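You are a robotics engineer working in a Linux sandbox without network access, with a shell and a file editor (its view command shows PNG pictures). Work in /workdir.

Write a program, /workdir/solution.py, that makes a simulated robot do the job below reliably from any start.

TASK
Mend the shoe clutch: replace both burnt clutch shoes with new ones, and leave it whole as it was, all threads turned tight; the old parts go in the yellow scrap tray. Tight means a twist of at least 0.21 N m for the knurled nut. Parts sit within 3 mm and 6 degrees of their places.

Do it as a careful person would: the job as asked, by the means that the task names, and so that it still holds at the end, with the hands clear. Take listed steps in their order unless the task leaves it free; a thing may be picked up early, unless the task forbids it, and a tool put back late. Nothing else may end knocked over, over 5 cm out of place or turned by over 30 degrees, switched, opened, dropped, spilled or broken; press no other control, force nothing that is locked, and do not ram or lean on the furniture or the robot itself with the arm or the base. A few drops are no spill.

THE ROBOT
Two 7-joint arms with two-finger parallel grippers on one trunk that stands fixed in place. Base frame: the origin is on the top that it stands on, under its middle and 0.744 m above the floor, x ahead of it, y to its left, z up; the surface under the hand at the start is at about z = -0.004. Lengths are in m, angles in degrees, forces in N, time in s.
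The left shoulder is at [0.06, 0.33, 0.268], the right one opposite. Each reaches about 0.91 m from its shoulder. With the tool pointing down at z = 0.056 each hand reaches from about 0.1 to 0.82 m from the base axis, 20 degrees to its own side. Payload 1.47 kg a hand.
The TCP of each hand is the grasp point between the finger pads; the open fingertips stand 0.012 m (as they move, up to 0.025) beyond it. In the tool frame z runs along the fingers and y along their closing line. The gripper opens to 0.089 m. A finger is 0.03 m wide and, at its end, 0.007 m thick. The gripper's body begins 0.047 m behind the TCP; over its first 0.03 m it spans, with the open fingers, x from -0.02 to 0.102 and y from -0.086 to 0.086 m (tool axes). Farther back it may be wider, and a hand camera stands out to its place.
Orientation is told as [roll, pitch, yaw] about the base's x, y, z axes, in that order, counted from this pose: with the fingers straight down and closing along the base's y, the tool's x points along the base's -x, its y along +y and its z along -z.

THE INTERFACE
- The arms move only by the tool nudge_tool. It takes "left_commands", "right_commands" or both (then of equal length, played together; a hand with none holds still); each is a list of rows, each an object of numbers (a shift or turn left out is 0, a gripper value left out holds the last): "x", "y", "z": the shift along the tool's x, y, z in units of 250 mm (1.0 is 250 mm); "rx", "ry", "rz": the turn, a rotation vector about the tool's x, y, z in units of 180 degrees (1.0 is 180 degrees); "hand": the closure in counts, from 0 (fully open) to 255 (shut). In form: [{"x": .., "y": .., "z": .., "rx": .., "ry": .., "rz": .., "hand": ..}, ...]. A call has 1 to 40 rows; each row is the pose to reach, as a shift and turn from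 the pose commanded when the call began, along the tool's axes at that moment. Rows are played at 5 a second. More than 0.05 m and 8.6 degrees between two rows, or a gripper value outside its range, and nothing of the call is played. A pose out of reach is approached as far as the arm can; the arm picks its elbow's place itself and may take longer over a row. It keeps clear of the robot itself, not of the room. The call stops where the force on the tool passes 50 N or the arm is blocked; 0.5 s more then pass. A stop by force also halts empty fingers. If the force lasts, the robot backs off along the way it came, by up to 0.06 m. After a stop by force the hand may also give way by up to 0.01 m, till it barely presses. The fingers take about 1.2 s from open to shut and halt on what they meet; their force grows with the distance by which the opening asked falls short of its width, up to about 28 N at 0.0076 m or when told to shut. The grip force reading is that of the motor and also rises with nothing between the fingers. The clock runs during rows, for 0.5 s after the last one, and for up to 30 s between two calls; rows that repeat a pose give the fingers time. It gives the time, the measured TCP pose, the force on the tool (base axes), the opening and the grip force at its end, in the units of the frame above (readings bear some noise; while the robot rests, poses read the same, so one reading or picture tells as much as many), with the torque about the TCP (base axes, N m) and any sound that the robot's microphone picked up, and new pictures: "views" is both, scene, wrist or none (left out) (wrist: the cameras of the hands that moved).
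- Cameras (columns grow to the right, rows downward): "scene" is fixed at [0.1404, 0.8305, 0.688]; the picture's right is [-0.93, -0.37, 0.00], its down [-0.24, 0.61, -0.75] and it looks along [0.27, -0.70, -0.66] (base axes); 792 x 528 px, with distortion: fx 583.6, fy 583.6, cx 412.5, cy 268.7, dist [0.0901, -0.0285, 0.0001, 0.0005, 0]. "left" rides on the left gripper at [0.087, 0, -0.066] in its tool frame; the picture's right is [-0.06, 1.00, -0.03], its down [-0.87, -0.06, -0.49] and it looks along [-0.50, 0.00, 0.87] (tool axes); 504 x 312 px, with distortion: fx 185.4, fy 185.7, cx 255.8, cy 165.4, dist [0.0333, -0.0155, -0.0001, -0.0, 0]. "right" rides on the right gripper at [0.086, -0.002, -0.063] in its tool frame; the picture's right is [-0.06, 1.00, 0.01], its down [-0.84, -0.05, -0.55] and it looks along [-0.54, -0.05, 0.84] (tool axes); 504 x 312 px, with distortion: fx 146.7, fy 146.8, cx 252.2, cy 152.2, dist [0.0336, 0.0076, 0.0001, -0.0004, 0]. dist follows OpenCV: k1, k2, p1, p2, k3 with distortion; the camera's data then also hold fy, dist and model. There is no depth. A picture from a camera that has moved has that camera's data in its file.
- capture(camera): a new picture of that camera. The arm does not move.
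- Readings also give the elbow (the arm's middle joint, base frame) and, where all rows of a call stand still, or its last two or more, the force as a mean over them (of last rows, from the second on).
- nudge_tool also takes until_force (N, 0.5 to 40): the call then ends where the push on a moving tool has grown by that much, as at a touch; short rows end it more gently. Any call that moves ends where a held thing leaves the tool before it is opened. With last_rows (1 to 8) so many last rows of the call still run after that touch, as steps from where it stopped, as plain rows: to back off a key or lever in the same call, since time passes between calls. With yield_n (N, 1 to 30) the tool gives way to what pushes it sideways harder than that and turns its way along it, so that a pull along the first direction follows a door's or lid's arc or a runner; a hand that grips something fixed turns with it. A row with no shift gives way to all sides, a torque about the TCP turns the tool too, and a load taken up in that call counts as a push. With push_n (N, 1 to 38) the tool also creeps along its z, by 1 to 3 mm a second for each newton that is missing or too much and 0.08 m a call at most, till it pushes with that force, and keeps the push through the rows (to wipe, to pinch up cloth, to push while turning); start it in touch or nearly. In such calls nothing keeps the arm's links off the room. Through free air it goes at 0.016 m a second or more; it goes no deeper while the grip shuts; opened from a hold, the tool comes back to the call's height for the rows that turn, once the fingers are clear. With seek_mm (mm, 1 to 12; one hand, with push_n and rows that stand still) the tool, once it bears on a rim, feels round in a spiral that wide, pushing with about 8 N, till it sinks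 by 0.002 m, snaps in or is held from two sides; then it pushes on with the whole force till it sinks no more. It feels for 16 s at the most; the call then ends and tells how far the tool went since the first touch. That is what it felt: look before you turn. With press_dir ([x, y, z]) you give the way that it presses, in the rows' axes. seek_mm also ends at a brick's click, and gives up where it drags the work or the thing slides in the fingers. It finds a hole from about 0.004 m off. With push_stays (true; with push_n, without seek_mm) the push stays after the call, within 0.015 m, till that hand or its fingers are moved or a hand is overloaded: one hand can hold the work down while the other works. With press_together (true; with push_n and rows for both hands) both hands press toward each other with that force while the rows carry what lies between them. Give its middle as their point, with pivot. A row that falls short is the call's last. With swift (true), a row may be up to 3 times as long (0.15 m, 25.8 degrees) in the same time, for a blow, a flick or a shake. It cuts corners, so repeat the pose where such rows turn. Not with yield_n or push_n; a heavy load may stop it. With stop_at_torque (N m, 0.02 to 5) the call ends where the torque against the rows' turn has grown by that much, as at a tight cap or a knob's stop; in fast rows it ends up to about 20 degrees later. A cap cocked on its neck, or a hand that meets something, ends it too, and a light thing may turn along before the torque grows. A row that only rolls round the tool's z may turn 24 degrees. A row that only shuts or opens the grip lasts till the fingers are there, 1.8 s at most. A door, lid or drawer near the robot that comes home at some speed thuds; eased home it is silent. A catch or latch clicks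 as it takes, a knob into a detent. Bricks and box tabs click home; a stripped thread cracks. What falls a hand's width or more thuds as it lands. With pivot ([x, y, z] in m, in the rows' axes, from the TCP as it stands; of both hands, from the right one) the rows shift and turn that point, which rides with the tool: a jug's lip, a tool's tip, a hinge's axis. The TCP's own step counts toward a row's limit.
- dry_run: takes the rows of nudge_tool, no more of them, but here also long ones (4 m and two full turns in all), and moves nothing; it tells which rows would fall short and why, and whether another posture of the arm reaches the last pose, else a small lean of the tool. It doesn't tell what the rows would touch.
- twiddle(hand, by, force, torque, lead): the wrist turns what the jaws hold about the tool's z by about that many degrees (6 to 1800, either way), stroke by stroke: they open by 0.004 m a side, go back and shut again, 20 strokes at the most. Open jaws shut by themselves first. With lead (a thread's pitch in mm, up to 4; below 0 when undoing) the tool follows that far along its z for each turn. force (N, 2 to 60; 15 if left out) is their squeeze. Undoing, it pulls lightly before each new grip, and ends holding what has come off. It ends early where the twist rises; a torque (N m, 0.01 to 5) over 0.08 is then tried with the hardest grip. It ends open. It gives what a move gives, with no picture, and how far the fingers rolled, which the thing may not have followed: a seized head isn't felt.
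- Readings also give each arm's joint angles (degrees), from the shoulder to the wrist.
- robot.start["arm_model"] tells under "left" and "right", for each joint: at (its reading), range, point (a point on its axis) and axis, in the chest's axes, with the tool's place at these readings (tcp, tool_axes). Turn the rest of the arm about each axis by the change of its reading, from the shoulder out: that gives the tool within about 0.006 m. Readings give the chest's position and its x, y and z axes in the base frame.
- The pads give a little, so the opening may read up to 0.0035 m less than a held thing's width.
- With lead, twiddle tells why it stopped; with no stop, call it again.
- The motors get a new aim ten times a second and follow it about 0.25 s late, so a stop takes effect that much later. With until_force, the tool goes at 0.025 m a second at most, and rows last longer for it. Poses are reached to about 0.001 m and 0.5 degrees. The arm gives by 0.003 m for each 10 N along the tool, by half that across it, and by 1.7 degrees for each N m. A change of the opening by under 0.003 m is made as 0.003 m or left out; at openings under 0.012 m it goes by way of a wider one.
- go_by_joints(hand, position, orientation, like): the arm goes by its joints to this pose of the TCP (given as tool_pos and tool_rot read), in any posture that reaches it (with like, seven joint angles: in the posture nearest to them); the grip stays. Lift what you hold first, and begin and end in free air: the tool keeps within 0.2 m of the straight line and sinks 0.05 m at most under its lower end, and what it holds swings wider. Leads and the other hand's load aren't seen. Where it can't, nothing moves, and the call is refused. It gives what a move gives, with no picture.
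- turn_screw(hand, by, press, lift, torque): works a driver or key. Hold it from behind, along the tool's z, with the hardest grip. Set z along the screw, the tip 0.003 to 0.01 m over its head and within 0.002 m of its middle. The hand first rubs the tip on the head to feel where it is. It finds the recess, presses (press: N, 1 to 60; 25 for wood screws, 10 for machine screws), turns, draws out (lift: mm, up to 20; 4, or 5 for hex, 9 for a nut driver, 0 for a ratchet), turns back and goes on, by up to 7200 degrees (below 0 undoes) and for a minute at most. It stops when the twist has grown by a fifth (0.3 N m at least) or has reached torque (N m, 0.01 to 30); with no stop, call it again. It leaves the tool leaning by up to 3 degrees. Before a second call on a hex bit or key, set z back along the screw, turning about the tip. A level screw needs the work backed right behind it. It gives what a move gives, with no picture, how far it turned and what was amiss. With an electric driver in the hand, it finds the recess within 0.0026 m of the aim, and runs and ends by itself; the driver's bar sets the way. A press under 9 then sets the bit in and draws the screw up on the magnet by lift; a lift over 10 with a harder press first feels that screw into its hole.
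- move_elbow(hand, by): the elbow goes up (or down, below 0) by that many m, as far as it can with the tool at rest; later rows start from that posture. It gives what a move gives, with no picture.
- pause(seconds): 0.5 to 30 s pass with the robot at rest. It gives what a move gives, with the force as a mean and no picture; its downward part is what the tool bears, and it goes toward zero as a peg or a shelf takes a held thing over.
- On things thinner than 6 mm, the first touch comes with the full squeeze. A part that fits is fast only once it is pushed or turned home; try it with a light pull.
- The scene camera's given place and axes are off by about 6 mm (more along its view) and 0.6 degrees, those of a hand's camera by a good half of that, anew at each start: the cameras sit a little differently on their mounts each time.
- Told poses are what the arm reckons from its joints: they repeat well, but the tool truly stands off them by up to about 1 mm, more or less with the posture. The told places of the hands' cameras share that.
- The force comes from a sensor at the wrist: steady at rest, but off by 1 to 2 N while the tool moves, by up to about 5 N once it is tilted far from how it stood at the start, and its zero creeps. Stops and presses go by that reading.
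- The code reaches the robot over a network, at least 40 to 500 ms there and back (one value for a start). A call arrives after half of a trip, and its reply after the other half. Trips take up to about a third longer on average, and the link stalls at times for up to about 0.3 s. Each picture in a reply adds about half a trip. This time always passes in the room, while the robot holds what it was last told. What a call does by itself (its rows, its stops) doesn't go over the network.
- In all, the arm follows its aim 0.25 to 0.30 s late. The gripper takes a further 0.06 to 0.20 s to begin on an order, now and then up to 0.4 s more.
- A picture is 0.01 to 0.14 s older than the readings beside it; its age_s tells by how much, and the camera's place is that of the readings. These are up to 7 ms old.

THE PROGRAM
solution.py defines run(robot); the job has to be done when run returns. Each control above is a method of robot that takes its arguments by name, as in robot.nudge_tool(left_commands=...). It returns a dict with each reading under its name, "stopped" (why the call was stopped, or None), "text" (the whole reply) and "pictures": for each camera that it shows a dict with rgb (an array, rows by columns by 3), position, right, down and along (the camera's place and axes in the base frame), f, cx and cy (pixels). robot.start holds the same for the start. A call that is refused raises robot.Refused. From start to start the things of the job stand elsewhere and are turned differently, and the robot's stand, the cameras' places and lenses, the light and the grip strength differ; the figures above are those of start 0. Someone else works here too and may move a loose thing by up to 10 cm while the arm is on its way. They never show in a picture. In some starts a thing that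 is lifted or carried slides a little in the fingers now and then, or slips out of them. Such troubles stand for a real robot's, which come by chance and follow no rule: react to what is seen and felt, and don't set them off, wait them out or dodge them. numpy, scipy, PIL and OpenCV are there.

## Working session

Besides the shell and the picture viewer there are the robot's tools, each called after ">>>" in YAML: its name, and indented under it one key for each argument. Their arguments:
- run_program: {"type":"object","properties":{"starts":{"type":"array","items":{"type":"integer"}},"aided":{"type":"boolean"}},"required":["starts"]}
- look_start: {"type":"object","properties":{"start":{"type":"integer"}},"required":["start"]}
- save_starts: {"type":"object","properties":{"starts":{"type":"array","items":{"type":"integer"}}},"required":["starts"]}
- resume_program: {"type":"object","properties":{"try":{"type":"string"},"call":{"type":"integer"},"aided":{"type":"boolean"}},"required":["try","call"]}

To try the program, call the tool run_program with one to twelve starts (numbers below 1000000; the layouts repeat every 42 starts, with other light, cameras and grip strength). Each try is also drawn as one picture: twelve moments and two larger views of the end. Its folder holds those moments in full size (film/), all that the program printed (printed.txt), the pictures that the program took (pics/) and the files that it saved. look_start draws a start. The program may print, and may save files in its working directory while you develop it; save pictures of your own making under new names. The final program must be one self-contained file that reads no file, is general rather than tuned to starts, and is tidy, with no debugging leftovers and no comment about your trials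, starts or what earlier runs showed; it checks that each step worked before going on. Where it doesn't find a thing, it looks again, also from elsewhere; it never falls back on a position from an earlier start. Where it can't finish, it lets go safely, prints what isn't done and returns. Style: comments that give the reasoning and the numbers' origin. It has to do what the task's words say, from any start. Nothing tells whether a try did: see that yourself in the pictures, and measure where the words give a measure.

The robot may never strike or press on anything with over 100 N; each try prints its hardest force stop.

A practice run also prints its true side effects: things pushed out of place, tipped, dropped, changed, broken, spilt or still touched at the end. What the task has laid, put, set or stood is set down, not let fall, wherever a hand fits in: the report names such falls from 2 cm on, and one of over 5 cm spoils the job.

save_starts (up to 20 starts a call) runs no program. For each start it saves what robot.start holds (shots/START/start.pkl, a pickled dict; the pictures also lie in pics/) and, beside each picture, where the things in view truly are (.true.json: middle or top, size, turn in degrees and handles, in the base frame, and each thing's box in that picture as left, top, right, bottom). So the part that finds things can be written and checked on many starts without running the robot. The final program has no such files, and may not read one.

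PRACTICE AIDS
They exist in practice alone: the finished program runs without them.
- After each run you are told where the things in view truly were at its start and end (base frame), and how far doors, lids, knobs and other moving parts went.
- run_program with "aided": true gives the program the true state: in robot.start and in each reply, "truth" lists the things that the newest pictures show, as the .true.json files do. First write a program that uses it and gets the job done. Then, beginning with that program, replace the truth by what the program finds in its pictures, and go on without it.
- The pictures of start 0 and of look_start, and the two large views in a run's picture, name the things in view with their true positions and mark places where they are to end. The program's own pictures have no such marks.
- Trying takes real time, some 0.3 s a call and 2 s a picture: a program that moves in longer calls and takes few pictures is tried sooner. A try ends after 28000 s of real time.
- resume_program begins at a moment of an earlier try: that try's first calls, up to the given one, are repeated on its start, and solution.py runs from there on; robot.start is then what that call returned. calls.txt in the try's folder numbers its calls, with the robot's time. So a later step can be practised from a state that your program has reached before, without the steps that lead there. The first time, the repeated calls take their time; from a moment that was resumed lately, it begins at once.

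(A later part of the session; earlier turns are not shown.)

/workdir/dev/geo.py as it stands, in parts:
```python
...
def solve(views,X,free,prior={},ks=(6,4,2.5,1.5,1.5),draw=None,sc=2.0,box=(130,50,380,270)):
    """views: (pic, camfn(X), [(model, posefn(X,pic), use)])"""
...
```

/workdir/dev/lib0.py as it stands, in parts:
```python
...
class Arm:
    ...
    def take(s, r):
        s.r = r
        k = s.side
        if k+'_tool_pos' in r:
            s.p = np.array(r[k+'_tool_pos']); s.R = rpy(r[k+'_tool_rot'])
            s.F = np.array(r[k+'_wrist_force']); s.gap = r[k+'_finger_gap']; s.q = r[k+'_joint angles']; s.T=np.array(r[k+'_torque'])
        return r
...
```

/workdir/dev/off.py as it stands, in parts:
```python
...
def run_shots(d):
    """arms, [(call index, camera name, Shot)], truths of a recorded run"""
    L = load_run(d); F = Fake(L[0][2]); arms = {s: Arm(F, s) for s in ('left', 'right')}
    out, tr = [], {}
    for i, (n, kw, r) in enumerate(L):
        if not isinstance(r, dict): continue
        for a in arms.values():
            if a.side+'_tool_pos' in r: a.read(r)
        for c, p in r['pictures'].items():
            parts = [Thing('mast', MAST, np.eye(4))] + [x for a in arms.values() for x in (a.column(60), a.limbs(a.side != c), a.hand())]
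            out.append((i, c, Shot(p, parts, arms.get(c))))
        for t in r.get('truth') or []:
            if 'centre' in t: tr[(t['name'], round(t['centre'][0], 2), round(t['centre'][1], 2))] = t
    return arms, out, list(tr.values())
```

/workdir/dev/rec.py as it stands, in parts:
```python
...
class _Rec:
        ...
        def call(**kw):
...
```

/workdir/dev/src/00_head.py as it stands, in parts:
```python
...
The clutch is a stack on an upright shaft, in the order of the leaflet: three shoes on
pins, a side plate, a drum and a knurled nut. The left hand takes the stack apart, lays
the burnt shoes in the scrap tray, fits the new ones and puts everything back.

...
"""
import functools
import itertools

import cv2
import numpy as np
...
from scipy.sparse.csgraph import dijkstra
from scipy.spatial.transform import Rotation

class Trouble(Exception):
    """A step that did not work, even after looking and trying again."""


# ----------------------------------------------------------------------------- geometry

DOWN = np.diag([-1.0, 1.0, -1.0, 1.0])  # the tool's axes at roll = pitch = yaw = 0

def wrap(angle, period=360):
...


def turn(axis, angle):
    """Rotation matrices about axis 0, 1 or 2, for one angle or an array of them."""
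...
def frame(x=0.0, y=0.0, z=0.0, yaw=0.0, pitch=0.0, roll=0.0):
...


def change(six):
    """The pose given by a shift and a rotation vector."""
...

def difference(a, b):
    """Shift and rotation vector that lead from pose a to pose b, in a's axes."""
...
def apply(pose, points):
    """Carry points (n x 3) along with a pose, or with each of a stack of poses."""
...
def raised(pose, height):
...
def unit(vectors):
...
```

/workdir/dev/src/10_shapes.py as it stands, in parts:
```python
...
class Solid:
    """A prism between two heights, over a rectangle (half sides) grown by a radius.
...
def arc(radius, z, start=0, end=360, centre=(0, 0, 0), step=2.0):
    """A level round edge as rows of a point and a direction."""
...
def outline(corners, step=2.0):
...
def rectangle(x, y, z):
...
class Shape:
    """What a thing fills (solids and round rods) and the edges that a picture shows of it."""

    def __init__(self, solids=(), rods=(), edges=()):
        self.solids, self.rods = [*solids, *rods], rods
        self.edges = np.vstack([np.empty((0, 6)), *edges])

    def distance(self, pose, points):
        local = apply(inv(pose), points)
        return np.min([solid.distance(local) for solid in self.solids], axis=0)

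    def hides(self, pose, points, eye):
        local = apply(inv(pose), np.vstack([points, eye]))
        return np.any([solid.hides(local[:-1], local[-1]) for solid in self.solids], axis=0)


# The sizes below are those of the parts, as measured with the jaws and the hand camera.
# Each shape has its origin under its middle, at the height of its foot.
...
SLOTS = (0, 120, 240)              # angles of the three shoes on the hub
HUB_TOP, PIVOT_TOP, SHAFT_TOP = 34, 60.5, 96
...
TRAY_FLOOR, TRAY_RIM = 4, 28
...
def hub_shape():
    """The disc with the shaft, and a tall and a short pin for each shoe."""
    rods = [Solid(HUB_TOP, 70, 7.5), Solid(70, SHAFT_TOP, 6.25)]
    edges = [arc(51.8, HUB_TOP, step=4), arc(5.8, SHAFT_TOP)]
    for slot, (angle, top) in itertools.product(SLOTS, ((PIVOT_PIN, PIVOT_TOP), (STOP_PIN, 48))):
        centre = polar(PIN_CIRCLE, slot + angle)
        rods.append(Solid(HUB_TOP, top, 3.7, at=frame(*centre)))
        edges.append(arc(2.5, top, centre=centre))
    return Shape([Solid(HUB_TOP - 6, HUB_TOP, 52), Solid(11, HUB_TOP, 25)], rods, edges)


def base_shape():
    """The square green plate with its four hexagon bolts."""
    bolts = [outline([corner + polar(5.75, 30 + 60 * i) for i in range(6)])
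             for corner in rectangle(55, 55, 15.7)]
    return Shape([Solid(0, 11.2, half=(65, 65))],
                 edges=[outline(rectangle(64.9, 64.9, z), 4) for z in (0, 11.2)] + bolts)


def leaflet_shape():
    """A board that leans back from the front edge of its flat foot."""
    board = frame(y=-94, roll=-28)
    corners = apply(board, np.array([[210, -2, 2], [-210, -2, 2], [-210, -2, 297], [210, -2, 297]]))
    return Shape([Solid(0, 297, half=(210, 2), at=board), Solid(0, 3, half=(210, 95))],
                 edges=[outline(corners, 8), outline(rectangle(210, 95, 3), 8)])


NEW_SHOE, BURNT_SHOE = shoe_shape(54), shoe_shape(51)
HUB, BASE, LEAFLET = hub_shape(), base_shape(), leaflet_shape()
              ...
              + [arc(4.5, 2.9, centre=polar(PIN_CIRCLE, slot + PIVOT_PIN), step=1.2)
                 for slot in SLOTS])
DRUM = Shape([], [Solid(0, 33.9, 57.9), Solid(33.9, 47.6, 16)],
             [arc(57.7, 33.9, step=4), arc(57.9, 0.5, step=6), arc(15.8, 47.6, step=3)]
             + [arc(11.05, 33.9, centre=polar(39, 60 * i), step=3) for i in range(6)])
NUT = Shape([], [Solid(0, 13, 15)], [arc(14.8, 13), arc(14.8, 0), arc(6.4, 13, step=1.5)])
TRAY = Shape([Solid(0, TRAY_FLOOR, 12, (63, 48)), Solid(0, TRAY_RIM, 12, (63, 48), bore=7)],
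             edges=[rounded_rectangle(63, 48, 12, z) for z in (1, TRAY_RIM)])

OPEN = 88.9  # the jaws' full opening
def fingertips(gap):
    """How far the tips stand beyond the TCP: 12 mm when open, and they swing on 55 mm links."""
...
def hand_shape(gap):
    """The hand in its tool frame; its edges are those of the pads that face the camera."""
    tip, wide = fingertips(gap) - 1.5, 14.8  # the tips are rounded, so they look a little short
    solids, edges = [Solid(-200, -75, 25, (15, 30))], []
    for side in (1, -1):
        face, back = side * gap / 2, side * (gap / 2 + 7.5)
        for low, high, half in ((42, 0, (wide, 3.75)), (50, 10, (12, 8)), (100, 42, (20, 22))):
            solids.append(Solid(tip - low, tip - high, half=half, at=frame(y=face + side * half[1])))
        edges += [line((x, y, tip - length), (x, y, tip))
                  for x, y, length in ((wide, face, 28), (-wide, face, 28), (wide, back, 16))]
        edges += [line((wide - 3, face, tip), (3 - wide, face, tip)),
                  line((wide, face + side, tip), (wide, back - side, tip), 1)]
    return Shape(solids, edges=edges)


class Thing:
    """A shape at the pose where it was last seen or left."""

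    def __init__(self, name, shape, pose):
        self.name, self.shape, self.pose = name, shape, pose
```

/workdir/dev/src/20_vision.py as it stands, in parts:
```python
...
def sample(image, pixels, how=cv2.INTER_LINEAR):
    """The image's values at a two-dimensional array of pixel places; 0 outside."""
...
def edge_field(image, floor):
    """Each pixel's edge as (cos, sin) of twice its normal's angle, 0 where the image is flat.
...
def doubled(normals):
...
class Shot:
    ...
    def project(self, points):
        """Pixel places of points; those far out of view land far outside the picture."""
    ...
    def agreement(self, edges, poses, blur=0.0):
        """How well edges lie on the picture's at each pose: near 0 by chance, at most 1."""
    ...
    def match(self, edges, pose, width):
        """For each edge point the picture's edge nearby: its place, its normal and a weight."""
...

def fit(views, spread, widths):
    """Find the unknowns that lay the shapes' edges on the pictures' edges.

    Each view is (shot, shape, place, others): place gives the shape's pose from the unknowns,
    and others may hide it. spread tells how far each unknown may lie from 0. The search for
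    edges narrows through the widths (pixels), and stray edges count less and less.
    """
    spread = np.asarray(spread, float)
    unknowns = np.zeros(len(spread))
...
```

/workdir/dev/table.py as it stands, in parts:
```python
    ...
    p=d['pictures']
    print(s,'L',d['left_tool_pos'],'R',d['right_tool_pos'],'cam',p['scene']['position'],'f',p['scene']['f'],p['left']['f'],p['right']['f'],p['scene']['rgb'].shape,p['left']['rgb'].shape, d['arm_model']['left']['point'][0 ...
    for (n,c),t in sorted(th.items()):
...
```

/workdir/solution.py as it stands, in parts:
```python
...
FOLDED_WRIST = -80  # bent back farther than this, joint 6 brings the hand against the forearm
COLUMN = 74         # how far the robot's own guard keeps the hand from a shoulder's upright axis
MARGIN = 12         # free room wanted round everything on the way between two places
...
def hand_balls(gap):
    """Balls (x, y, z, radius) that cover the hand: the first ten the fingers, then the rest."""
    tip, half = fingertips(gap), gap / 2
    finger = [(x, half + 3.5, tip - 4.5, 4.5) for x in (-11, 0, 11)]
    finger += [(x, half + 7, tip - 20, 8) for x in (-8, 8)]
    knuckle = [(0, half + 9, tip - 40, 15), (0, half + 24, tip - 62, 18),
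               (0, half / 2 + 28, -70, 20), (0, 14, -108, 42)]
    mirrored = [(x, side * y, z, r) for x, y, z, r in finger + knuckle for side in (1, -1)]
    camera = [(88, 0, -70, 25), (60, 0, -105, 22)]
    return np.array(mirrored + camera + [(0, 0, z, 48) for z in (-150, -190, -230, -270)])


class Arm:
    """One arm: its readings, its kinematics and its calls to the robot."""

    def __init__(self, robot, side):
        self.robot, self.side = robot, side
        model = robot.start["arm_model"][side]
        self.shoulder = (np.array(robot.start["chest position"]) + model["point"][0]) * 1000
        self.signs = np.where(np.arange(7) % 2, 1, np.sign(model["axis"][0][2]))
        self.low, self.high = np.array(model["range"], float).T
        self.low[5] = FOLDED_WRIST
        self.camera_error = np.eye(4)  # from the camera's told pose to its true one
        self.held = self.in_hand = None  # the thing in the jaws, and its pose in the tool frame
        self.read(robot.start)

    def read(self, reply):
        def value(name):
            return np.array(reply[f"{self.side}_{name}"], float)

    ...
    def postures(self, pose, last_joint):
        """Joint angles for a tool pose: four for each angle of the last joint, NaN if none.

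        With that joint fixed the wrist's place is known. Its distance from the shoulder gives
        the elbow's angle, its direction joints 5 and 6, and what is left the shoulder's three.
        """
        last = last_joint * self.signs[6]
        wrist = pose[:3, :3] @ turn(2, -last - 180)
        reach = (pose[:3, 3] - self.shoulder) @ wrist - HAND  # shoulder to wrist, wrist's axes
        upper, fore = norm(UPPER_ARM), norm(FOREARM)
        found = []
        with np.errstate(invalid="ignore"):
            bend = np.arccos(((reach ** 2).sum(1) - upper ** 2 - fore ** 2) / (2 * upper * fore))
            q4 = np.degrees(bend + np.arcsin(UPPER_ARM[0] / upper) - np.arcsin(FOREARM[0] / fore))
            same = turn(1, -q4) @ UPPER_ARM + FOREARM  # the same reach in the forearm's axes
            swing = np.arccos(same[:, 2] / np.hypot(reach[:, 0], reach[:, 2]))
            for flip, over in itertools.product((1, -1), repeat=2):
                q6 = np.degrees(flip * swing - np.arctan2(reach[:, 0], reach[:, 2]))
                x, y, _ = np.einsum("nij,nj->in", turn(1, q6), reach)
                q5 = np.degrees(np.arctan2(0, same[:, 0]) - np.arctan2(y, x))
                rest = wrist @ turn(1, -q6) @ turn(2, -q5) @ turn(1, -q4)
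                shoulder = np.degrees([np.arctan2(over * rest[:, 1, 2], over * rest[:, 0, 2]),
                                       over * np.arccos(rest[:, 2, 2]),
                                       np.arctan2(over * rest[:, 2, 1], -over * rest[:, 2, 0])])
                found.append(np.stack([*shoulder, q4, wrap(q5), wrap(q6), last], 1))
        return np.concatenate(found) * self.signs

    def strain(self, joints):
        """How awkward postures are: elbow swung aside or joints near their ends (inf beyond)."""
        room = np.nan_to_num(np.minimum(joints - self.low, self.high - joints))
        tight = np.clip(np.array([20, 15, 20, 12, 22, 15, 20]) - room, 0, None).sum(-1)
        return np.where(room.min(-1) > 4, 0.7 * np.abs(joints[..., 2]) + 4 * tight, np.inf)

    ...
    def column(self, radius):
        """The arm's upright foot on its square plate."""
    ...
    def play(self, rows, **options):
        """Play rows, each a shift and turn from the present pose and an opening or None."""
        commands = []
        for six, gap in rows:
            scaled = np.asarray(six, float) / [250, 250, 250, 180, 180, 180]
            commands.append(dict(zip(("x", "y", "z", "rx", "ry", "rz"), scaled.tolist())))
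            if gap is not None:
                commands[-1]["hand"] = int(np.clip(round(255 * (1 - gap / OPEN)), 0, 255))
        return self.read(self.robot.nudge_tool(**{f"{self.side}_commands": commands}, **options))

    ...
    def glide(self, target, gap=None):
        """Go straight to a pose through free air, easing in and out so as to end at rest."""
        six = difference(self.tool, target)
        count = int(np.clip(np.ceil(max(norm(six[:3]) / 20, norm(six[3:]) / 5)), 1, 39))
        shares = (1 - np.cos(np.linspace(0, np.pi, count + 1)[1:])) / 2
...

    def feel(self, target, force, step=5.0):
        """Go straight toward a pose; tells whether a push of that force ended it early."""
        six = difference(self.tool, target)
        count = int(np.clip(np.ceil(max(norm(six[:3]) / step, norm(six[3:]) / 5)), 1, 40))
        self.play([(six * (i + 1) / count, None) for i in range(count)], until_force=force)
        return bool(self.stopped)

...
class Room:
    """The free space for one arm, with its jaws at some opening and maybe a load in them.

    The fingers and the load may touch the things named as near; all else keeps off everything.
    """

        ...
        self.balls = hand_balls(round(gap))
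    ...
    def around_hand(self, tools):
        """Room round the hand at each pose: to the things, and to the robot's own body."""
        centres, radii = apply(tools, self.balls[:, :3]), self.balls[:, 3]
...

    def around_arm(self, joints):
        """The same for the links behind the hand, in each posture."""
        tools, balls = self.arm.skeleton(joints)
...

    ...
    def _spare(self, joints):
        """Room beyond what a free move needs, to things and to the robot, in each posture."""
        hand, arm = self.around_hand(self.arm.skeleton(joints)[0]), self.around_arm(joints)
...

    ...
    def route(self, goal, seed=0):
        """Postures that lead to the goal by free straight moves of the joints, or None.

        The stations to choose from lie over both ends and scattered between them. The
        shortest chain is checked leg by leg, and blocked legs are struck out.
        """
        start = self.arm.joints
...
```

View /workdir/dev/s1.png

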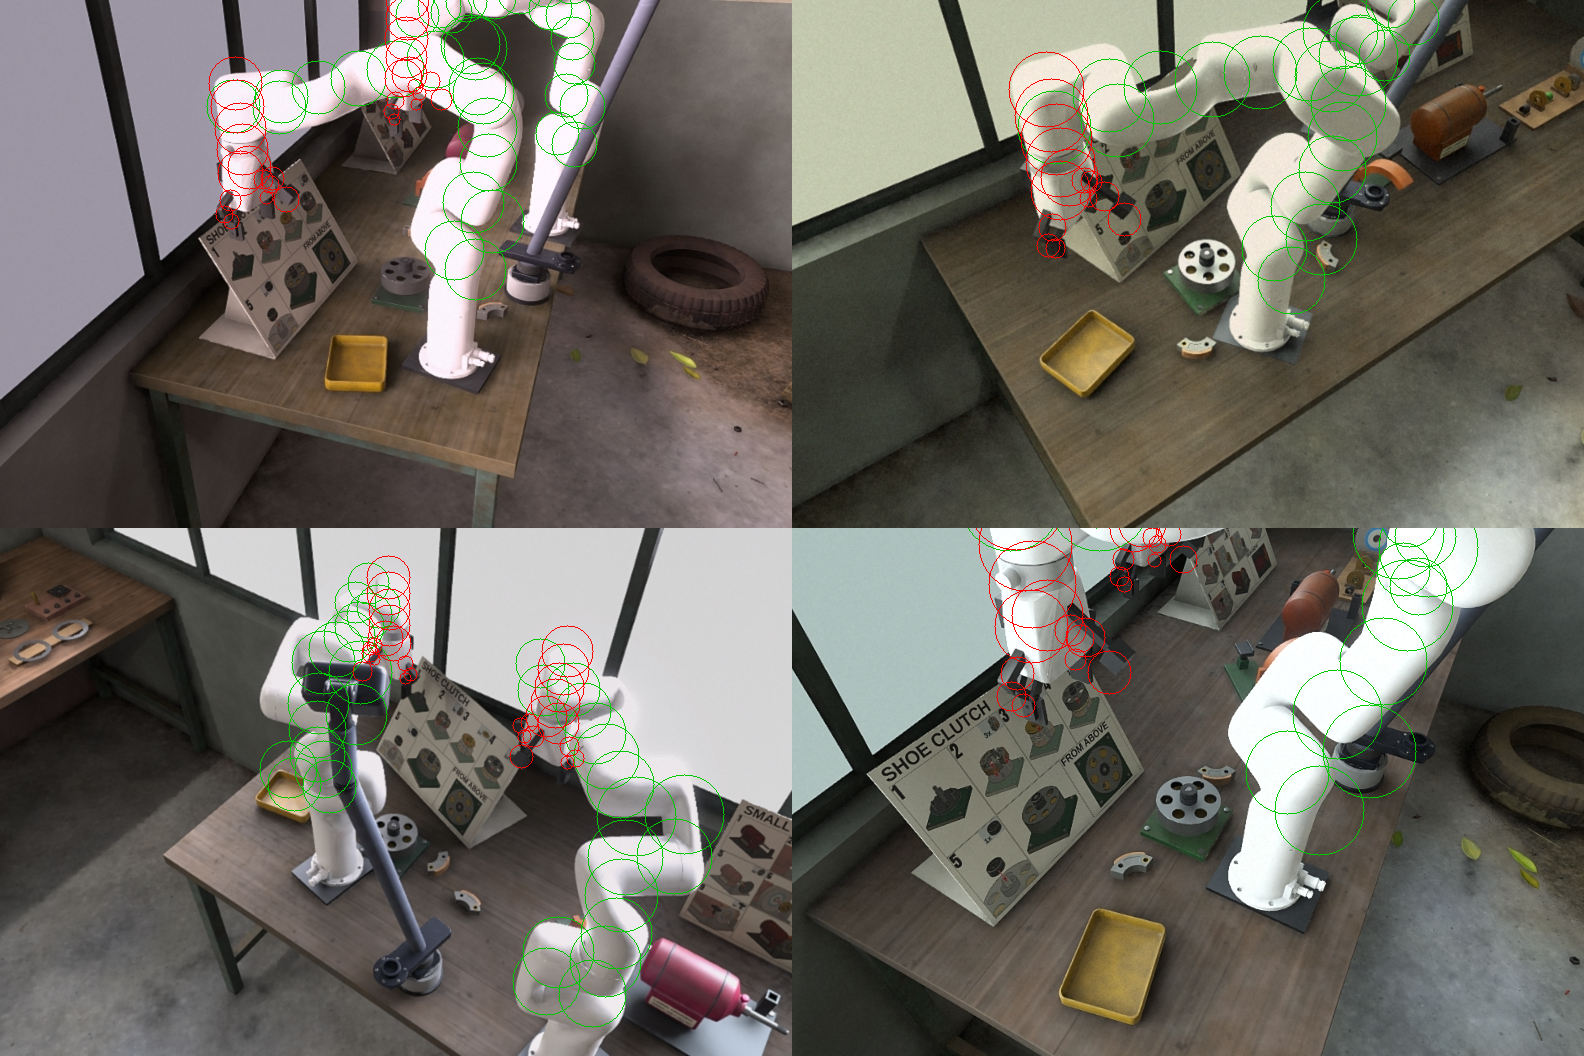

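View /workdir/dev/s2.png

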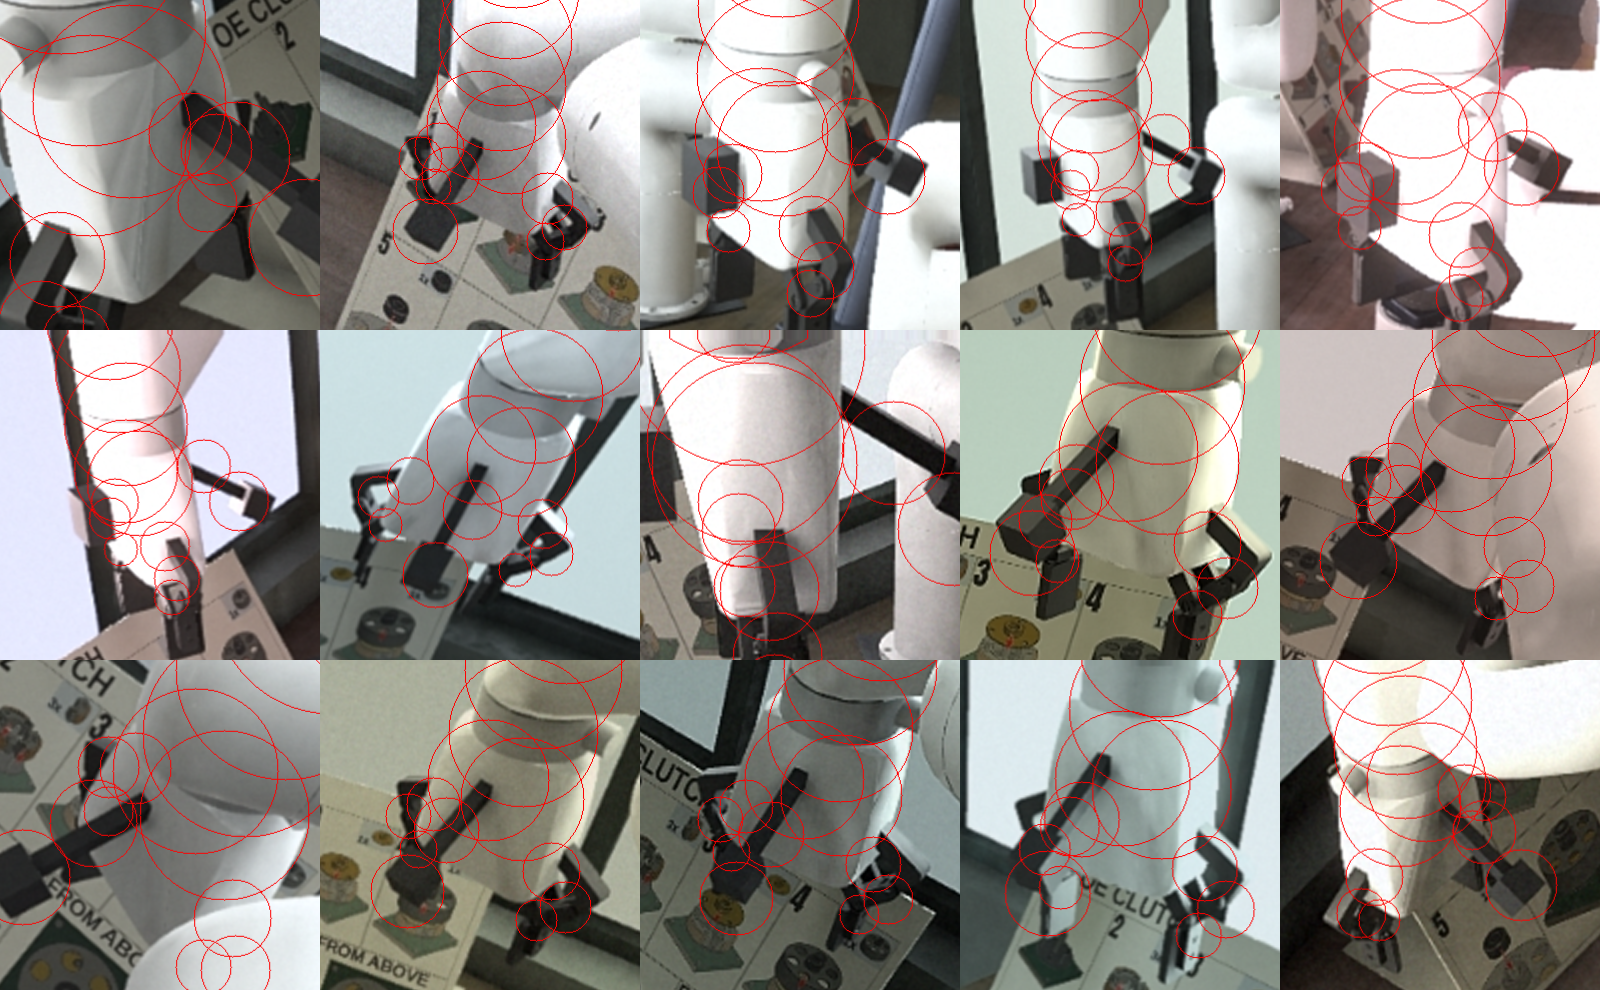

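```bash
cd /workdir/dev && python3 - <<'E'
import re
def sub(path, old, new, count=1):
    s = open(path).read()
    assert old in s, (path, old)
    open(path, 'w').write(s.replace(old, new, count))

p='src/00_head.py'
sub(p, "The left hand takes the stack apart, lays\nthe burnt shoes in the scrap tray, fits the new ones and puts everything back.",
 "The robot takes the stack apart, lays the\nburnt shoes in the scrap tray, fits the new ones and puts everything back. Each move is\ndone by the arm that has more room for it.")
sub(p, "import functools\nimport itertools\n", "import functools\nimport itertools\nfrom collections import namedtuple\n")
sub(p, "from scipy.spatial.transform", "from scipy.spatial.distance import cdist\nfrom scipy.spatial.transform")
sub(p, '''trying again."""
''', '''trying again."""


class Slip(Trouble):
    """The jaws have lost what they held."""
''')

p='src/10_shapes.py'
sub(p, '''    """What a thing fills (solids and round rods) and the edges that a picture shows of it."""

    def __init__(self, solids=(), rods=(), edges=()):
        self.solids, self.rods = [*solids, *rods], rods
        self.edges = np.vstack([np.empty((0, 6)), *edges])
''', '''    """What a thing fills (solids and round rods) and the edges that a picture shows of it.

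    It looks the same again when it is turned by its period.
    """

    def __init__(self, solids=(), rods=(), edges=(), period=360):
        self.solids, self.rods, self.period = [*solids, *rods], rods, period
        self.edges = np.vstack([np.empty((0, 6)), *edges])
        self.radius = norm(self.edges[:, :2], axis=1).max(initial=0)
''')
sub(p, '''# The sizes below''', '''class Balls:
    """A rough shape: rows of (x, y, z, radius) in the base frame, whatever the pose."""

    def __init__(self, balls):
        self.centres, self.radii = balls[:, :3], balls[:, 3]

    def distance(self, pose, points):
        gaps = cdist(points.reshape(-1, 3), self.centres) - self.radii
        return gaps.min(1, initial=np.inf).reshape(points.shape[:-1])

    def hides(self, pose, points, eye):
        along = unit(points - eye) @ (self.centres - eye).T
        aside = ((self.centres - eye) ** 2).sum(1) - along ** 2
        before = (along > 0) & (along < norm(points - eye, axis=1)[:, None])
        return (before & (aside < self.radii ** 2)).any(1)


# The sizes below''')
sub(p, "Solid(11, HUB_TOP, 25)], rods, edges)", "Solid(11, HUB_TOP, 25)], rods, edges, 120)")
sub(p, "for z in (0, 11.2)] + bolts)", "for z in (0, 11.2)] + bolts, period=180)")
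s=open(p).read()
a=s.index("    board = frame(y=-94"); b=s.index("NEW_SHOE, BURNT_SHOE =")
s=s[:a]+'''    board = frame(y=-96.5, roll=-30)
    face = apply(board, np.array([[210, 0, 2], [-210, 0, 2], [-210, 0, 306], [210, 0, 306]]))
    return Shape([Solid(0, 306, half=(210, 2), at=board @ frame(y=2)), Solid(0, 3, half=(210, 96))],
                 edges=[outline(face, 8), outline(rectangle(210, 96, 3), 8)])


'''+s[b:]
s=s.replace("                 for slot in SLOTS])", "                 for slot in SLOTS], period=120)")
s=s.replace("step=3) for i in range(6)])", "step=3) for i in range(6)], period=60)")
s=s.replace("arc(6.4, 13, step=1.5)])", "arc(6.4, 13, step=1.5)], 1)")
s=s.replace("for z in (1, TRAY_RIM)])", "for z in (1, TRAY_RIM)], period=180)")
s=s.replace("[Solid(-200, -75, 25, (15, 30))], []", "[Solid(-200, -90, 25, (15, 30)), Solid(-90, -47, half=(20, 45))], []")
s=s.replace('''    def __init__(self, name, shape, pose):
        self.name, self.shape, self.pose = name, shape, pose''', '''    def __init__(self, name, shape, pose=np.eye(4)):
        self.name, self.shape, self.pose = name, shape, pose

    def distance(self, points):
        return self.shape.distance(self.pose, points)''')
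open(p,'w').write(s)

p='src/20_vision.py'
s=open(p).read()
s=s[:s.index("def fit(views")]+'''# A shape as one picture shows it: place gives its pose from some unknowns; others may hide it.
View = namedtuple("View", "shot shape place others")


def scan(views, *values):
    """Of all combinations of values for the unknowns, the one that suits the pictures best."""
    trials = np.array(list(itertools.product(*values)), float)
    score = np.zeros(len(trials))
    for shot, shape, place, others in views:
        edges, share = shot.edges(shape, place(np.zeros(len(values))), others)
        score += share * shot.agreement(edges, [place(trial) for trial in trials], blur=1.2)
    return trials[score.argmax()] * score.any()


def fit(views, spread, widths=(4, 2.5, 1.5), first=0):
    """Find the unknowns that lay the shapes' edges on the pictures' edges.

    spread tells how far each unknown may lie from 0. The search for edges begins at the first
    guess and narrows through the widths (pixels), and stray edges count less and less.
    """
    spread = np.asarray(spread, float)
    unknowns = first + np.zeros(len(spread))
    for width in widths:
        matches = []
        for shot, shape, place, others in views:
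            edges, _ = shot.edges(shape, place(unknowns), others)
            if len(edges):
                matches.append((shot, place, edges[:, :3],
                                *shot.match(edges, place(unknowns), width)))
        if not matches:
            break

        def misses(values):
            return np.concatenate([
                weight * ((shot.project(apply(place(values), points)) - found) * normals).sum(1)
                for shot, place, points, found, normals, weight in matches])

        miss = misses(unknowns)
        slopes = np.stack([(misses(unknowns + 0.01 * one) - miss) / 0.01
                           for one in np.eye(len(spread))], 1)
        step = np.zeros(len(spread))
        for scale in width * np.array([1, 0.6, 0.4, 0.3, 0.25, 0.25]):
            trust = 1 / (1 + ((miss + slopes @ step) / scale) ** 2)
            step = np.linalg.solve(slopes.T @ (slopes * trust[:, None]) + np.diag(spread ** -2),
                                   -slopes.T @ (trust * miss) - unknowns / spread ** 2)
        unknowns = unknowns + step
    return unknowns


# How far a first guess may be off: shifts and turns in the shape's own axes.
LYING = (6, 6, 0.3, 0.02, 0.02, 8)
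LEVEL = (6, 6, 6, 0.02, 0.02, 8)
FREE = (4, 4, 3, 4, 4, 8)


def refine(shots, shape, pose, others, spread=LYING, widths=(4, 2.5, 1.5)):
    """The pose near a first guess at which a shape fits the pictures best."""
    def place(six):
        return pose @ change(six)

    return place(fit([View(shot, shape, place, others) for shot in shots], spread, widths))


def evidence(shots, shape, pose, others):
    """How surely the pictures show a shape at a pose; less so where most of it is hidden."""
    score = seen = 0
    for shot in shots:
        edges, share = shot.edges(shape, pose, others)
        score, seen = score + share * shot.agreement(edges, [pose])[0], seen + share
    return score / max(seen, 0.6 * np.sqrt(len(shots)))


def search(shots, shape, centre, reach, cell, count):
    """The likeliest poses of a shape that lies within reach of a point and at its height.

    Each picture is redrawn as a map at the heights of the shape's upper level edges. There
    those edges have their true form wherever the shape lies, so one correlation for each yaw
    tries all places.
    """
    xs, ys = (middle + np.arange(-reach - shape.radius, reach + shape.radius, cell)
              for middle in centre[:2])
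    grid = np.stack([*np.meshgrid(xs, ys), np.full((len(ys), len(xs)), centre[2])], -1)
    upper = shape.edges[(shape.edges[:, 2] > 2) & (np.abs(shape.edges[:, 5]) < 0.1)]
    layers = []
    for level in np.unique(upper[:, 2].round()):
        field = np.zeros(grid.shape[:2] + (2,), np.float32)
        for shot in shots:
            pixels = shot.project(grid + [0, 0, level])
            inside = sample(np.ones(shot.image.shape[:2], np.float32), pixels)
            scale = norm(np.gradient(pixels, axis=0), axis=2)[inside > 0]  # pixels to a cell
            if scale.size:
                scale = float(np.median(scale))
                image = sample(cv2.GaussianBlur(shot.image, (0, 0), 0.4 * scale), pixels)
                inside = cv2.erode(inside, np.ones((5, 5)))[..., None]
                field += edge_field(image, 3 * shot.grain * scale) * inside
        layers.append((cv2.GaussianBlur(field, (0, 0), 0.8), upper[upper[:, 2].round() == level]))
    half = int(shape.radius / cell) + 2
    best, best_yaw = np.full(grid.shape[:2], -np.inf, np.float32), np.zeros(grid.shape[:2])
    for yaw in np.arange(0, shape.period, np.degrees(1.5 * cell / shape.radius)):
        score = 0
        for field, edges in layers:
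            cells = np.round(edges[:, :3] @ turn(2, yaw).T / cell).astype(int) + half
            pattern = np.zeros((2 * half + 1, 2 * half + 1, 2), np.float32)
            np.add.at(pattern, (cells[:, 1], cells[:, 0]),
                      doubled(edges[:, 3:] @ turn(2, yaw + 90).T))
            score = score + sum(
                cv2.filter2D(field[..., i], -1, pattern[..., i], borderType=cv2.BORDER_CONSTANT)
                for i in (0, 1))
        best_yaw[score > best] = yaw
        best = np.maximum(best, score)
    rows, columns = np.nonzero(best >= cv2.dilate(best, np.ones((7, 7))))
    order = np.argsort(-best[rows, columns])[:count]
    return [frame(*grid[r, c], best_yaw[r, c]) for r, c in zip(rows[order], columns[order])]


def rank(shots, shape, guesses, others, **how):
    """The guesses refined, as (evidence, pose), the surest first."""
    poses = [refine(shots, shape, guess, others, **how) for guess in guesses]
    return sorted(((evidence(shots, shape, pose, others), pose) for pose in poses),
                  key=lambda pair: -pair[0])
'''
open(p,'w').write(s)
E
cat > src/30_arm.py <<'E'
# --------------------------------------------------------------------------------- arms

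# The arm's build, read off robot.start["arm_model"]: the joints turn about z, y, z, y, z, y, z
# in turn, and these vectors lead from the shoulder to the elbow, the wrist and the TCP.
UPPER_ARM, FOREARM, HAND = np.array([[52.5, 0, 293], [-77.5, 0, 342.5], [-76, 0, 246.8]])
# Within these angles the elbow stays up and the wrist unflipped, so that a straight move of
# the joints leads from any such posture to any other without folding the arm onto itself.
EASY_LOW, EASY_HIGH = np.array([[-175, -80, -80, 0, -100, -5, -175],
                                [175, 118, 80, 181, 100, 150, 175]])
COLUMN = 74         # how far the robot's own guard keeps the hand from a shoulder's upright axis
MARGIN = 12         # free room wanted round everything on the way between two places
GIVE = 0.15         # mm that the arm yields to a newton across the tool

# Balls (x, y, z, radius) over the right arm's housings; the left arm is its mirror image.
SHOULDER_BALLS = np.array([[0, 75, 0, 58], [0, 70, 95, 58], [0, 0, 100, 58], [0, 0, 200, 66]])
FOREARM_BALLS = np.array([[0, 0, 0, 56], [0, -70, 0, 56], [-77, -65, 0, 56], [-77, 0, 0, 56],
                          [-77, 0, 70, 50], [-77, 0, 140, 50], [-77, -10, 205, 50],
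                          [-77, -35, 275, 52]])
WRIST_BALLS = np.array([[0, 0, 0, 48], [0, -50, 0, 46], [-10, 0, -45, 50]])

# The camera mast between the arms: foot, neck, bracket and the pole that leans back.
MAST = Thing("mast", Shape([Solid(-15, 55, 52), Solid(55, 125, 38),
                            Solid(100, 135, 28, (55, 0), at=frame(x=-32)),
                            Solid(0, 800, 20, at=frame(x=-22, z=120, pitch=-12))]))


@functools.lru_cache(maxsize=None)
def hand_balls(gap):
    """Balls (x, y, z, radius) that cover the hand: the first ten the fingers, then the rest."""
    tip, half = fingertips(gap), gap / 2
    finger = [(x, half + 3.5, tip - 4.5, 4.5) for x in (-11, 0, 11)]
    finger += [(x, half + 7, tip - 20, 8) for x in (-8, 8)]
    knuckle = [(0, half + 9, tip - 40, 15), (0, half + 24, tip - 62, 18),
               (0, half / 2 + 28, -70, 20), (0, 14, -108, 42)]
    mirrored = [(x, side * y, z, r) for x, y, z, r in finger + knuckle for side in (1, -1)]
    camera = [(90, 0, -70, 26), (60, 0, -105, 22), (-42, 0, -95, 24)]
    return np.array(mirrored + camera + [(0, 0, z, 48) for z in (-150, -190, -230, -270)])


class Arm:
    """One arm: its readings, its kinematics and its calls to the robot."""

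    def __init__(self, robot, side):
        self.robot, self.side = robot, side
        model = robot.start["arm_model"][side]
        self.shoulder = (np.array(robot.start["chest position"]) + model["point"][0]) * 1000
        self.signs = np.where(np.arange(7) % 2, 1, np.sign(model["axis"][0][2]))
        self.low, self.high = np.clip(np.array(model["range"], float).T, EASY_LOW, EASY_HIGH)
        x, y, z = self.shoulder
        foot = [Solid(-15, z + 55, COLUMN), Solid(-15, 3, half=(88, 66), at=frame(x=-15))]
        self.column = Thing("column", Shape(foot), frame(x, y))
        self.camera_error = np.eye(4)    # from the camera's told pose to its true one
        self.held = self.in_hand = None  # the thing in the jaws, and its pose in the tool frame
        self.held_width = 0
        self.read(robot.start)
        self.aside = self.joints         # the posture in which it waits for the other arm

    def read(self, reply):
        def value(name):
            return np.array(reply[f"{self.side}_{name}"], float)

        self.tool = frame(*value("tool_pos") * 1000, *value("tool_rot")[::-1]) @ DOWN
        self.joints, self.gap = value("joint angles"), round(float(value("finger_gap")) * 1000, 1)
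        self.force, self.torque = value("wrist_force"), value("torque")
        self.stopped = reply.get("stopped")
        if self.held:
            self.held.pose = self.tool @ self.in_hand
            if self.gap < self.held_width - 12:  # the jaws are told to shut, so they close on air
                lost, self.held = self.held, None
                raise Slip(f"the {lost.name} slipped out of the fingers")
        return reply

    # Kinematics

    def postures(self, pose, last_joint):
        """Joint angles for a tool pose, one row for each angle of the last joint; NaN if none.

        With that joint fixed the wrist's place is known. Its distance from the shoulder gives
        the elbow's angle, its direction joints 5 and 6, and what is left the shoulder's three.
        """
        last = last_joint * self.signs[6]
        wrist = pose[:3, :3] @ turn(2, -last - 180)
        reach = (pose[:3, 3] - self.shoulder) @ wrist - HAND  # shoulder to wrist, wrist's axes
        upper, fore = norm(UPPER_ARM), norm(FOREARM)
        found = []
        with np.errstate(invalid="ignore"):
            bend = np.arccos(((reach ** 2).sum(1) - upper ** 2 - fore ** 2) / (2 * upper * fore))
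            q4 = np.degrees(bend + np.arcsin(UPPER_ARM[0] / upper) - np.arcsin(FOREARM[0] / fore))
            same = turn(1, -q4) @ UPPER_ARM + FOREARM  # the same reach in the forearm's axes
            swing = np.arccos(same[:, 2] / np.hypot(reach[:, 0], reach[:, 2]))
            for flip in (1, -1):
                q6 = np.degrees(flip * swing - np.arctan2(reach[:, 0], reach[:, 2]))
                x, y, _ = np.einsum("nij,nj->in", turn(1, q6), reach)
                q5 = np.degrees(np.arctan2(0, same[:, 0]) - np.arctan2(y, x))
                rest = wrist @ turn(1, -q6) @ turn(2, -q5) @ turn(1, -q4)
                over = np.where(rest[:, 2, 0] > 0, -1, 1)  # the way that keeps joint 3 within 90
                shoulder = np.degrees([np.arctan2(over * rest[:, 1, 2], over * rest[:, 0, 2]),
                                       over * np.arccos(rest[:, 2, 2]),
                                       np.arctan2(over * rest[:, 2, 1], -over * rest[:, 2, 0])])
                found.append(np.stack([*shoulder, q4, wrap(q5), wrap(q6), last], 1))
        return np.where(np.abs(found[0][:, 4:5]) < np.abs(found[1][:, 4:5]), *found) * self.signs

    def strain(self, joints):
        """How awkward postures are: elbow swung aside or joints near their ends (inf beyond)."""
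        room = np.nan_to_num(np.minimum(joints - self.low, self.high - joints))
        tight = np.clip(np.array([20, 15, 20, 12, 22, 15, 20]) - room, 0, None).sum(-1)
        stretched = np.clip(50 - joints[..., 3], 0, None)  # the elbow is straight at 23 degrees
        cost = 0.5 * np.abs(joints[..., 2]) + 0.3 * np.abs(joints[..., 4]) + 4 * (tight + stretched)
        return np.where((room.min(-1) > 4) & (stretched < 15), cost, np.inf)

    def skeleton(self, joints):
        """The tool's poses, and the balls over the arm from the shoulder to the wrist."""
        q = np.moveaxis(np.asarray(joints) * self.signs, -1, 0)
        shoulder_axes = turn(2, q[0]) @ turn(1, q[1])
        upper_axes = shoulder_axes @ turn(2, q[2])
        fore_axes = upper_axes @ turn(1, q[3])
        wrist_axes = fore_axes @ turn(2, q[4]) @ turn(1, q[5])
        elbow = self.shoulder + upper_axes @ UPPER_ARM
        wrist = elbow + fore_axes @ FOREARM
        tool = np.zeros(wrist.shape[:-1] + (4, 4))
        tool[..., :3, :3], tool[..., 3, 3] = wrist_axes @ turn(2, q[6] + 180), 1
        tool[..., :3, 3] = wrist + wrist_axes @ HAND
        parts = ((self.shoulder, shoulder_axes, SHOULDER_BALLS), (elbow, fore_axes, FOREARM_BALLS),
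                 (wrist, wrist_axes, WRIST_BALLS))
        centres = [joint[..., None, :] + balls[:, :3] * [1, self.signs[0], 1] @ axes.swapaxes(-1, -2)
                   for joint, axes, balls in parts]
        return tool, np.concatenate(centres, -2), np.concatenate([part[2][:, 3] for part in parts])

    def hand(self):
        return Thing("hand", hand_shape(self.gap), self.tool)

    def limbs(self, joints, with_hand=True):
        """The arm in a posture, for the other arm to avoid or for pictures to leave out."""
        tool, centres, radii = self.skeleton(joints)
        hand = hand_balls(OPEN)[:None if with_hand else 0]
        balls = np.c_[np.vstack([centres, apply(tool, hand[:, :3])]), np.r_[radii, hand[:, 3] + 10]]
        return Thing("arm", Balls(balls))

    # Calls

    def play(self, rows, **options):
        """Play rows, each a shift and turn from the present pose and an opening or None."""
        commands = []
        for six, gap in rows:
            scaled = np.asarray(six, float) / [250, 250, 250, 180, 180, 180]
            commands.append(dict(zip(("x", "y", "z", "rx", "ry", "rz"), scaled.tolist())))
            if gap is not None:
                commands[-1]["hand"] = int(np.clip(round(255 * (1 - gap / OPEN)), 0, 255))
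        self.read(self.robot.nudge_tool(**{f"{self.side}_commands": commands}, **options))

    def jaws(self, gap):
        """Open or shut the jaws; the further rows give them time and the force as a mean."""
        self.play([(np.zeros(6), gap)] * 3)

    def glide(self, target, gap=None):
        """Go straight to a pose through free air, easing in and out so as to end at rest."""
        six = difference(self.tool, target)
        count = int(np.clip(np.ceil(max(norm(six[:3]) / 20, norm(six[3:]) / 5)), 1, 38))
        shares = (1 - np.cos(np.linspace(0, np.pi, count + 1)[1:])) / 2
        self.play([(share * six, gap) for share in [*shares, 1]])

    def feel(self, target, force, slow=0.0):
        """Go straight toward a pose; tells whether a push of that force ended it early.

        A stop takes 0.25 s, so the last (slow) mm are crept at 7.5 mm/s: a touch there
        overshoots by 2 mm, or 6 N.
        """
        six = difference(self.tool, target)
        length = max(norm(six[:3]), norm(six[3:]), 0.1)
        left = np.r_[np.arange(0, slow, 1.5), np.arange(slow, length, max(5, length / 25))]
        self.play([(six * (1 - way / length), None) for way in left[left < length][::-1]],
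                  until_force=force)
        return bool(self.stopped)

    def swing(self, joints):
        """Go to a posture by the joints; tells whether the robot took the call."""
        tool = self.skeleton(joints)[0]
        angles = Rotation.from_matrix((tool @ DOWN)[:3, :3]).as_euler("xyz", degrees=True)
        try:
            self.read(self.robot.go_by_joints(hand=self.side, position=(tool[:3, 3] / 1000).tolist(),
                                              orientation=angles.tolist(), like=joints.tolist()))
        except self.robot.Refused:
            return False
        if self.stopped:
            raise Trouble(f"the {self.side} arm was stopped on its way: {self.stopped}")
        return True

    def give_way(self, free_force):
        """Step aside as far as the arm is bent by a level push; tells the step."""
        step = np.r_[GIVE * (self.force - free_force)[:2], 0]
        if norm(step) > 0.2:
            self.glide(frame(*step) @ self.tool)
        return step


Choice = namedtuple("Choice", "cost index posture")


class Room:
    """The free space for one arm, with its jaws at some opening and maybe a load in them.

    The fingers and the load may touch the things named as near; all else keeps off everything.
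    """

    def __init__(self, arm, things, level, gap, load=None, near=()):
        self.arm, self.things, self.level, self.near = arm, things, level, near
        self.balls = hand_balls(round(gap))
        self.touching = np.arange(len(self.balls)) < 10
        if load:
            shape, in_hand = load
            points = apply(in_hand, shape.edges[::len(shape.edges) // 40 + 1, :3])
            self.balls = np.vstack([self.balls, np.c_[points, np.ones(len(points))]])
            self.touching = np.r_[self.touching, np.ones(len(points), bool)]

    def around_hand(self, tools):
        """Room round the hand at each pose: to the things, and to the robot's own body."""
        centres, radii = apply(tools, self.balls[:, :3]), self.balls[:, 3]
        over = centres[..., 2] - radii - self.level
        room = (over[:, ~self.touching] if self.near else over).min(1)
        for thing in self.things:
            which = ~self.touching if thing in self.near else slice(None)
            room = np.minimum(room, (thing.distance(centres[:, which]) - radii[which]).min(1))
        own = np.minimum(self.arm.column.distance(centres), MAST.distance(centres)) - radii
        return room, own.min(1)

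    def around_arm(self, joints):
        """The same for the links behind the hand, in each posture."""
        _, centres, radii = self.arm.skeleton(joints)
        room = (centres[..., 2] - radii).min(1) - self.level - 120  # well over all small things
        for thing in self.things:
            if thing.shape not in SMALL:
                room = np.minimum(room, (thing.distance(centres) - radii).min(1))
        wrist = slice(-len(WRIST_BALLS) - 2, None)
        own = [(MAST.distance(centres) - radii).min(1),
               (self.arm.column.distance(centres[:, wrist]) - radii[wrist] + 12).min(1)]
        return room, np.min(own, axis=0)

    def choose(self, options, start=None):
        """The best of the options, with the posture at its first pose, or None.

        An option is (cost, poses): the hand is to pass through these poses with its last joint
        at one angle. Tight room, awkward postures and the way from the start add to its cost.
        """
        def crowding(room, own):
            cost = 3 * np.clip(20 - room, 0, None) + 4 * np.clip(12 - own, 0, None)
            return np.where((room > 1) & (own > 1), cost, np.inf)

        if not options:
            return None
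        stack = np.array([pose for _, poses in options for pose in poses])
        bounds = np.cumsum([0] + [len(poses) for _, poses in options])[:-1]
        costs = np.maximum.reduceat(crowding(*self.around_hand(stack)), bounds)
        costs += [cost for cost, _ in options]
        best, last_joint = Choice(np.inf, None, None), np.arange(-170, 171, 2.0)
        for index in np.argsort(costs, kind="stable"):
            if costs[index] >= best.cost:
                break
            joints = np.stack([self.arm.postures(pose, last_joint) for pose in options[index][1]], 1)
            total = costs[index] + self.arm.strain(joints).max(1)
            if start is not None:
                total += 0.1 * np.abs(np.nan_to_num(joints[:, 0]) - start).max(1)
            order = [i for i in np.argsort(total)[:24] if total[i] < best.cost]
            if order:
                tight = crowding(*self.around_arm(joints[order].reshape(-1, 7)))
                total = total[order] + tight.reshape(len(order), -1).max(1)
                if total.min() < best.cost:
                    best = Choice(total.min(), index, joints[order[total.argmin()], 0])
        return best if np.isfinite(best.cost) else None

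    def spare(self, joints):
        """Room beyond what a free move needs, to things and to the robot, in each posture."""
        hand, arm = self.around_hand(self.arm.skeleton(joints)[0]), self.around_arm(joints)
        return np.minimum(hand, arm).T - [MARGIN, 8]

    def _passable(self, a, b, allowed):
        joints = np.linspace(a, b, int(np.abs(b - a).max() / 2) + 3)
        path = self.arm.skeleton(joints)[0][:, :3, 3]
        # go_by_joints refuses ways that stray by 200 mm or sink by 50 mm.
        strays = norm(path - np.linspace(path[0], path[-1], len(path)), axis=1).max() > 160
        sinks = min(path[0, 2], path[-1, 2]) - path[:, 2].min() > 35
        return not strays and not sinks and (self.spare(joints) > allowed).all()

    def route(self, goal, seed=0):
        """Postures that lead to the goal by free straight moves of the joints, or None.

        The stations to choose from lie over both ends and scattered between them. The
        shortest chain is checked leg by leg, and blocked legs are struck out.
        """
        start = self.arm.joints
        allowed = np.minimum(self.spare(np.array([start, goal])).min(0) - 1, 0)
        if not seed and self._passable(start, goal, allowed):
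            return [goal]
        over = [self.arm.postures(raised(self.arm.skeleton(end)[0], height), end[6:])[0]
                for height in (40, 90, 160, 240) for end in (start, goal)]
        stations = np.array([s for s in (start, goal, *over) if np.isfinite(s).all()])
        chance = np.random.default_rng(seed)
        a, b = stations[chance.integers(len(stations), size=(2, 400))]
        scatter = chance.normal(size=(400, 7)) * chance.uniform(0, 25, (400, 1))
        extra = np.vstack([stations[2:], a + chance.random((400, 1)) * (b - a) + scatter])
        upright = self.arm.skeleton(extra)[0][:, 2, 2] < -0.8  # a load hangs, at 37 degrees at most
        usable = upright & np.isfinite(self.arm.strain(extra)) & (self.spare(extra) > allowed).all(1)
        stations = np.vstack([start, goal, extra[usable][:150]])
        legs = np.abs(stations[:, None] - stations)
        legs = legs.max(2) + 0.3 * legs.mean(2) + 45  # a call costs as long as 45 degrees of way
        legs[:, 2:] += 0.3 * self.arm.strain(stations[2:])
        legs[0, 1] = legs[1, 0] = 0
        free = set()
        for _ in range(400):
            before = dijkstra(legs, indices=0, return_predecessors=True)[1]
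            if before[1] < 0:
                break
            chain = [1]
            while chain[0]:
                chain.insert(0, before[chain[0]])
            for i, j in zip(chain, chain[1:]):
                if (i, j) not in free and not self._passable(stations[i], stations[j], allowed):
                    legs[i, j] = legs[j, i] = 0
                    break
                free.add((i, j))
            else:
                return list(stations[chain[1:]])
        return None
E
grep -n "stopped\|until_force" /workdir/runs/009_start0/printed.txt | cut -c1-260 | head -12; grep -n "torque" /workdir/runs/006_start0/printed.txt | cut -c1-200 | head -20
```

```text
6: t 374.9 p [0.3898, 0.4197, 0.0303] rot [0.1, -0.2, -179.9] F [0.1, -0.1, -1.6] T [0.01, 0.01, 0.01] gap 0.0336 27.8 q [28.9, 1.5, -43.6, 155.3, 2.7, 23.9, -17.1] STOP stopped in row 7 (left hand): the force on the tool changed by as much as was asked; the c
13:down t 397.9 p [0.305, 0.135, 0.0899] rot [0.0, -0.1, 149.7] F [0.6, 1.1, -0.2] T [0.03, 0.0, 0.0] gap 0.0357 0.1 q [98.8, -32.6, -64.5, 156.5, -41.4, 47.2, 39.1] STOP stopped in row 3 (left hand): the force on the tool changed by as much as was asked; the 
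19: t 411.9 p [0.2508, 0.4398, 0.0242] rot [0.0, 0.0, 173.0] F [0.0, 0.1, 0.3] T [-0.02, 0.01, 0.01] gap 0.0 22.5 q [29.8, -79.4, -87.0, 171.6, -85.5, 80.0, 14.4] STOP stopped in row 16 (left hand): the force on the tool changed by as much as was asked; the co
21:down t 422.2 p [0.3046, 0.068, 0.0858] rot [0.5, 0.0, -150.0] F [1.2, -2.4, -0.3] T [-0.02, 0.02, 0.02] gap 0.0357 0.0 q [95.2, -10.1, -49.6, 150.8, -12.8, 36.0, 86.3] STOP stopped in row 3 (left hand): the force on the tool changed by as much as was asked;
27: t 436.6 p [0.25, 0.3804, 0.024] rot [0.3, -0.1, 172.9] F [-1.0, 0.4, 3.2] T [-0.02, -0.01, 0.02] gap 0.0 22.5 q [36.7, -75.5, -84.6, 176.5, -83.4, 75.8, 25.9] STOP stopped in row 16 (left hand): the force on the tool changed by as much as was asked; the co
```

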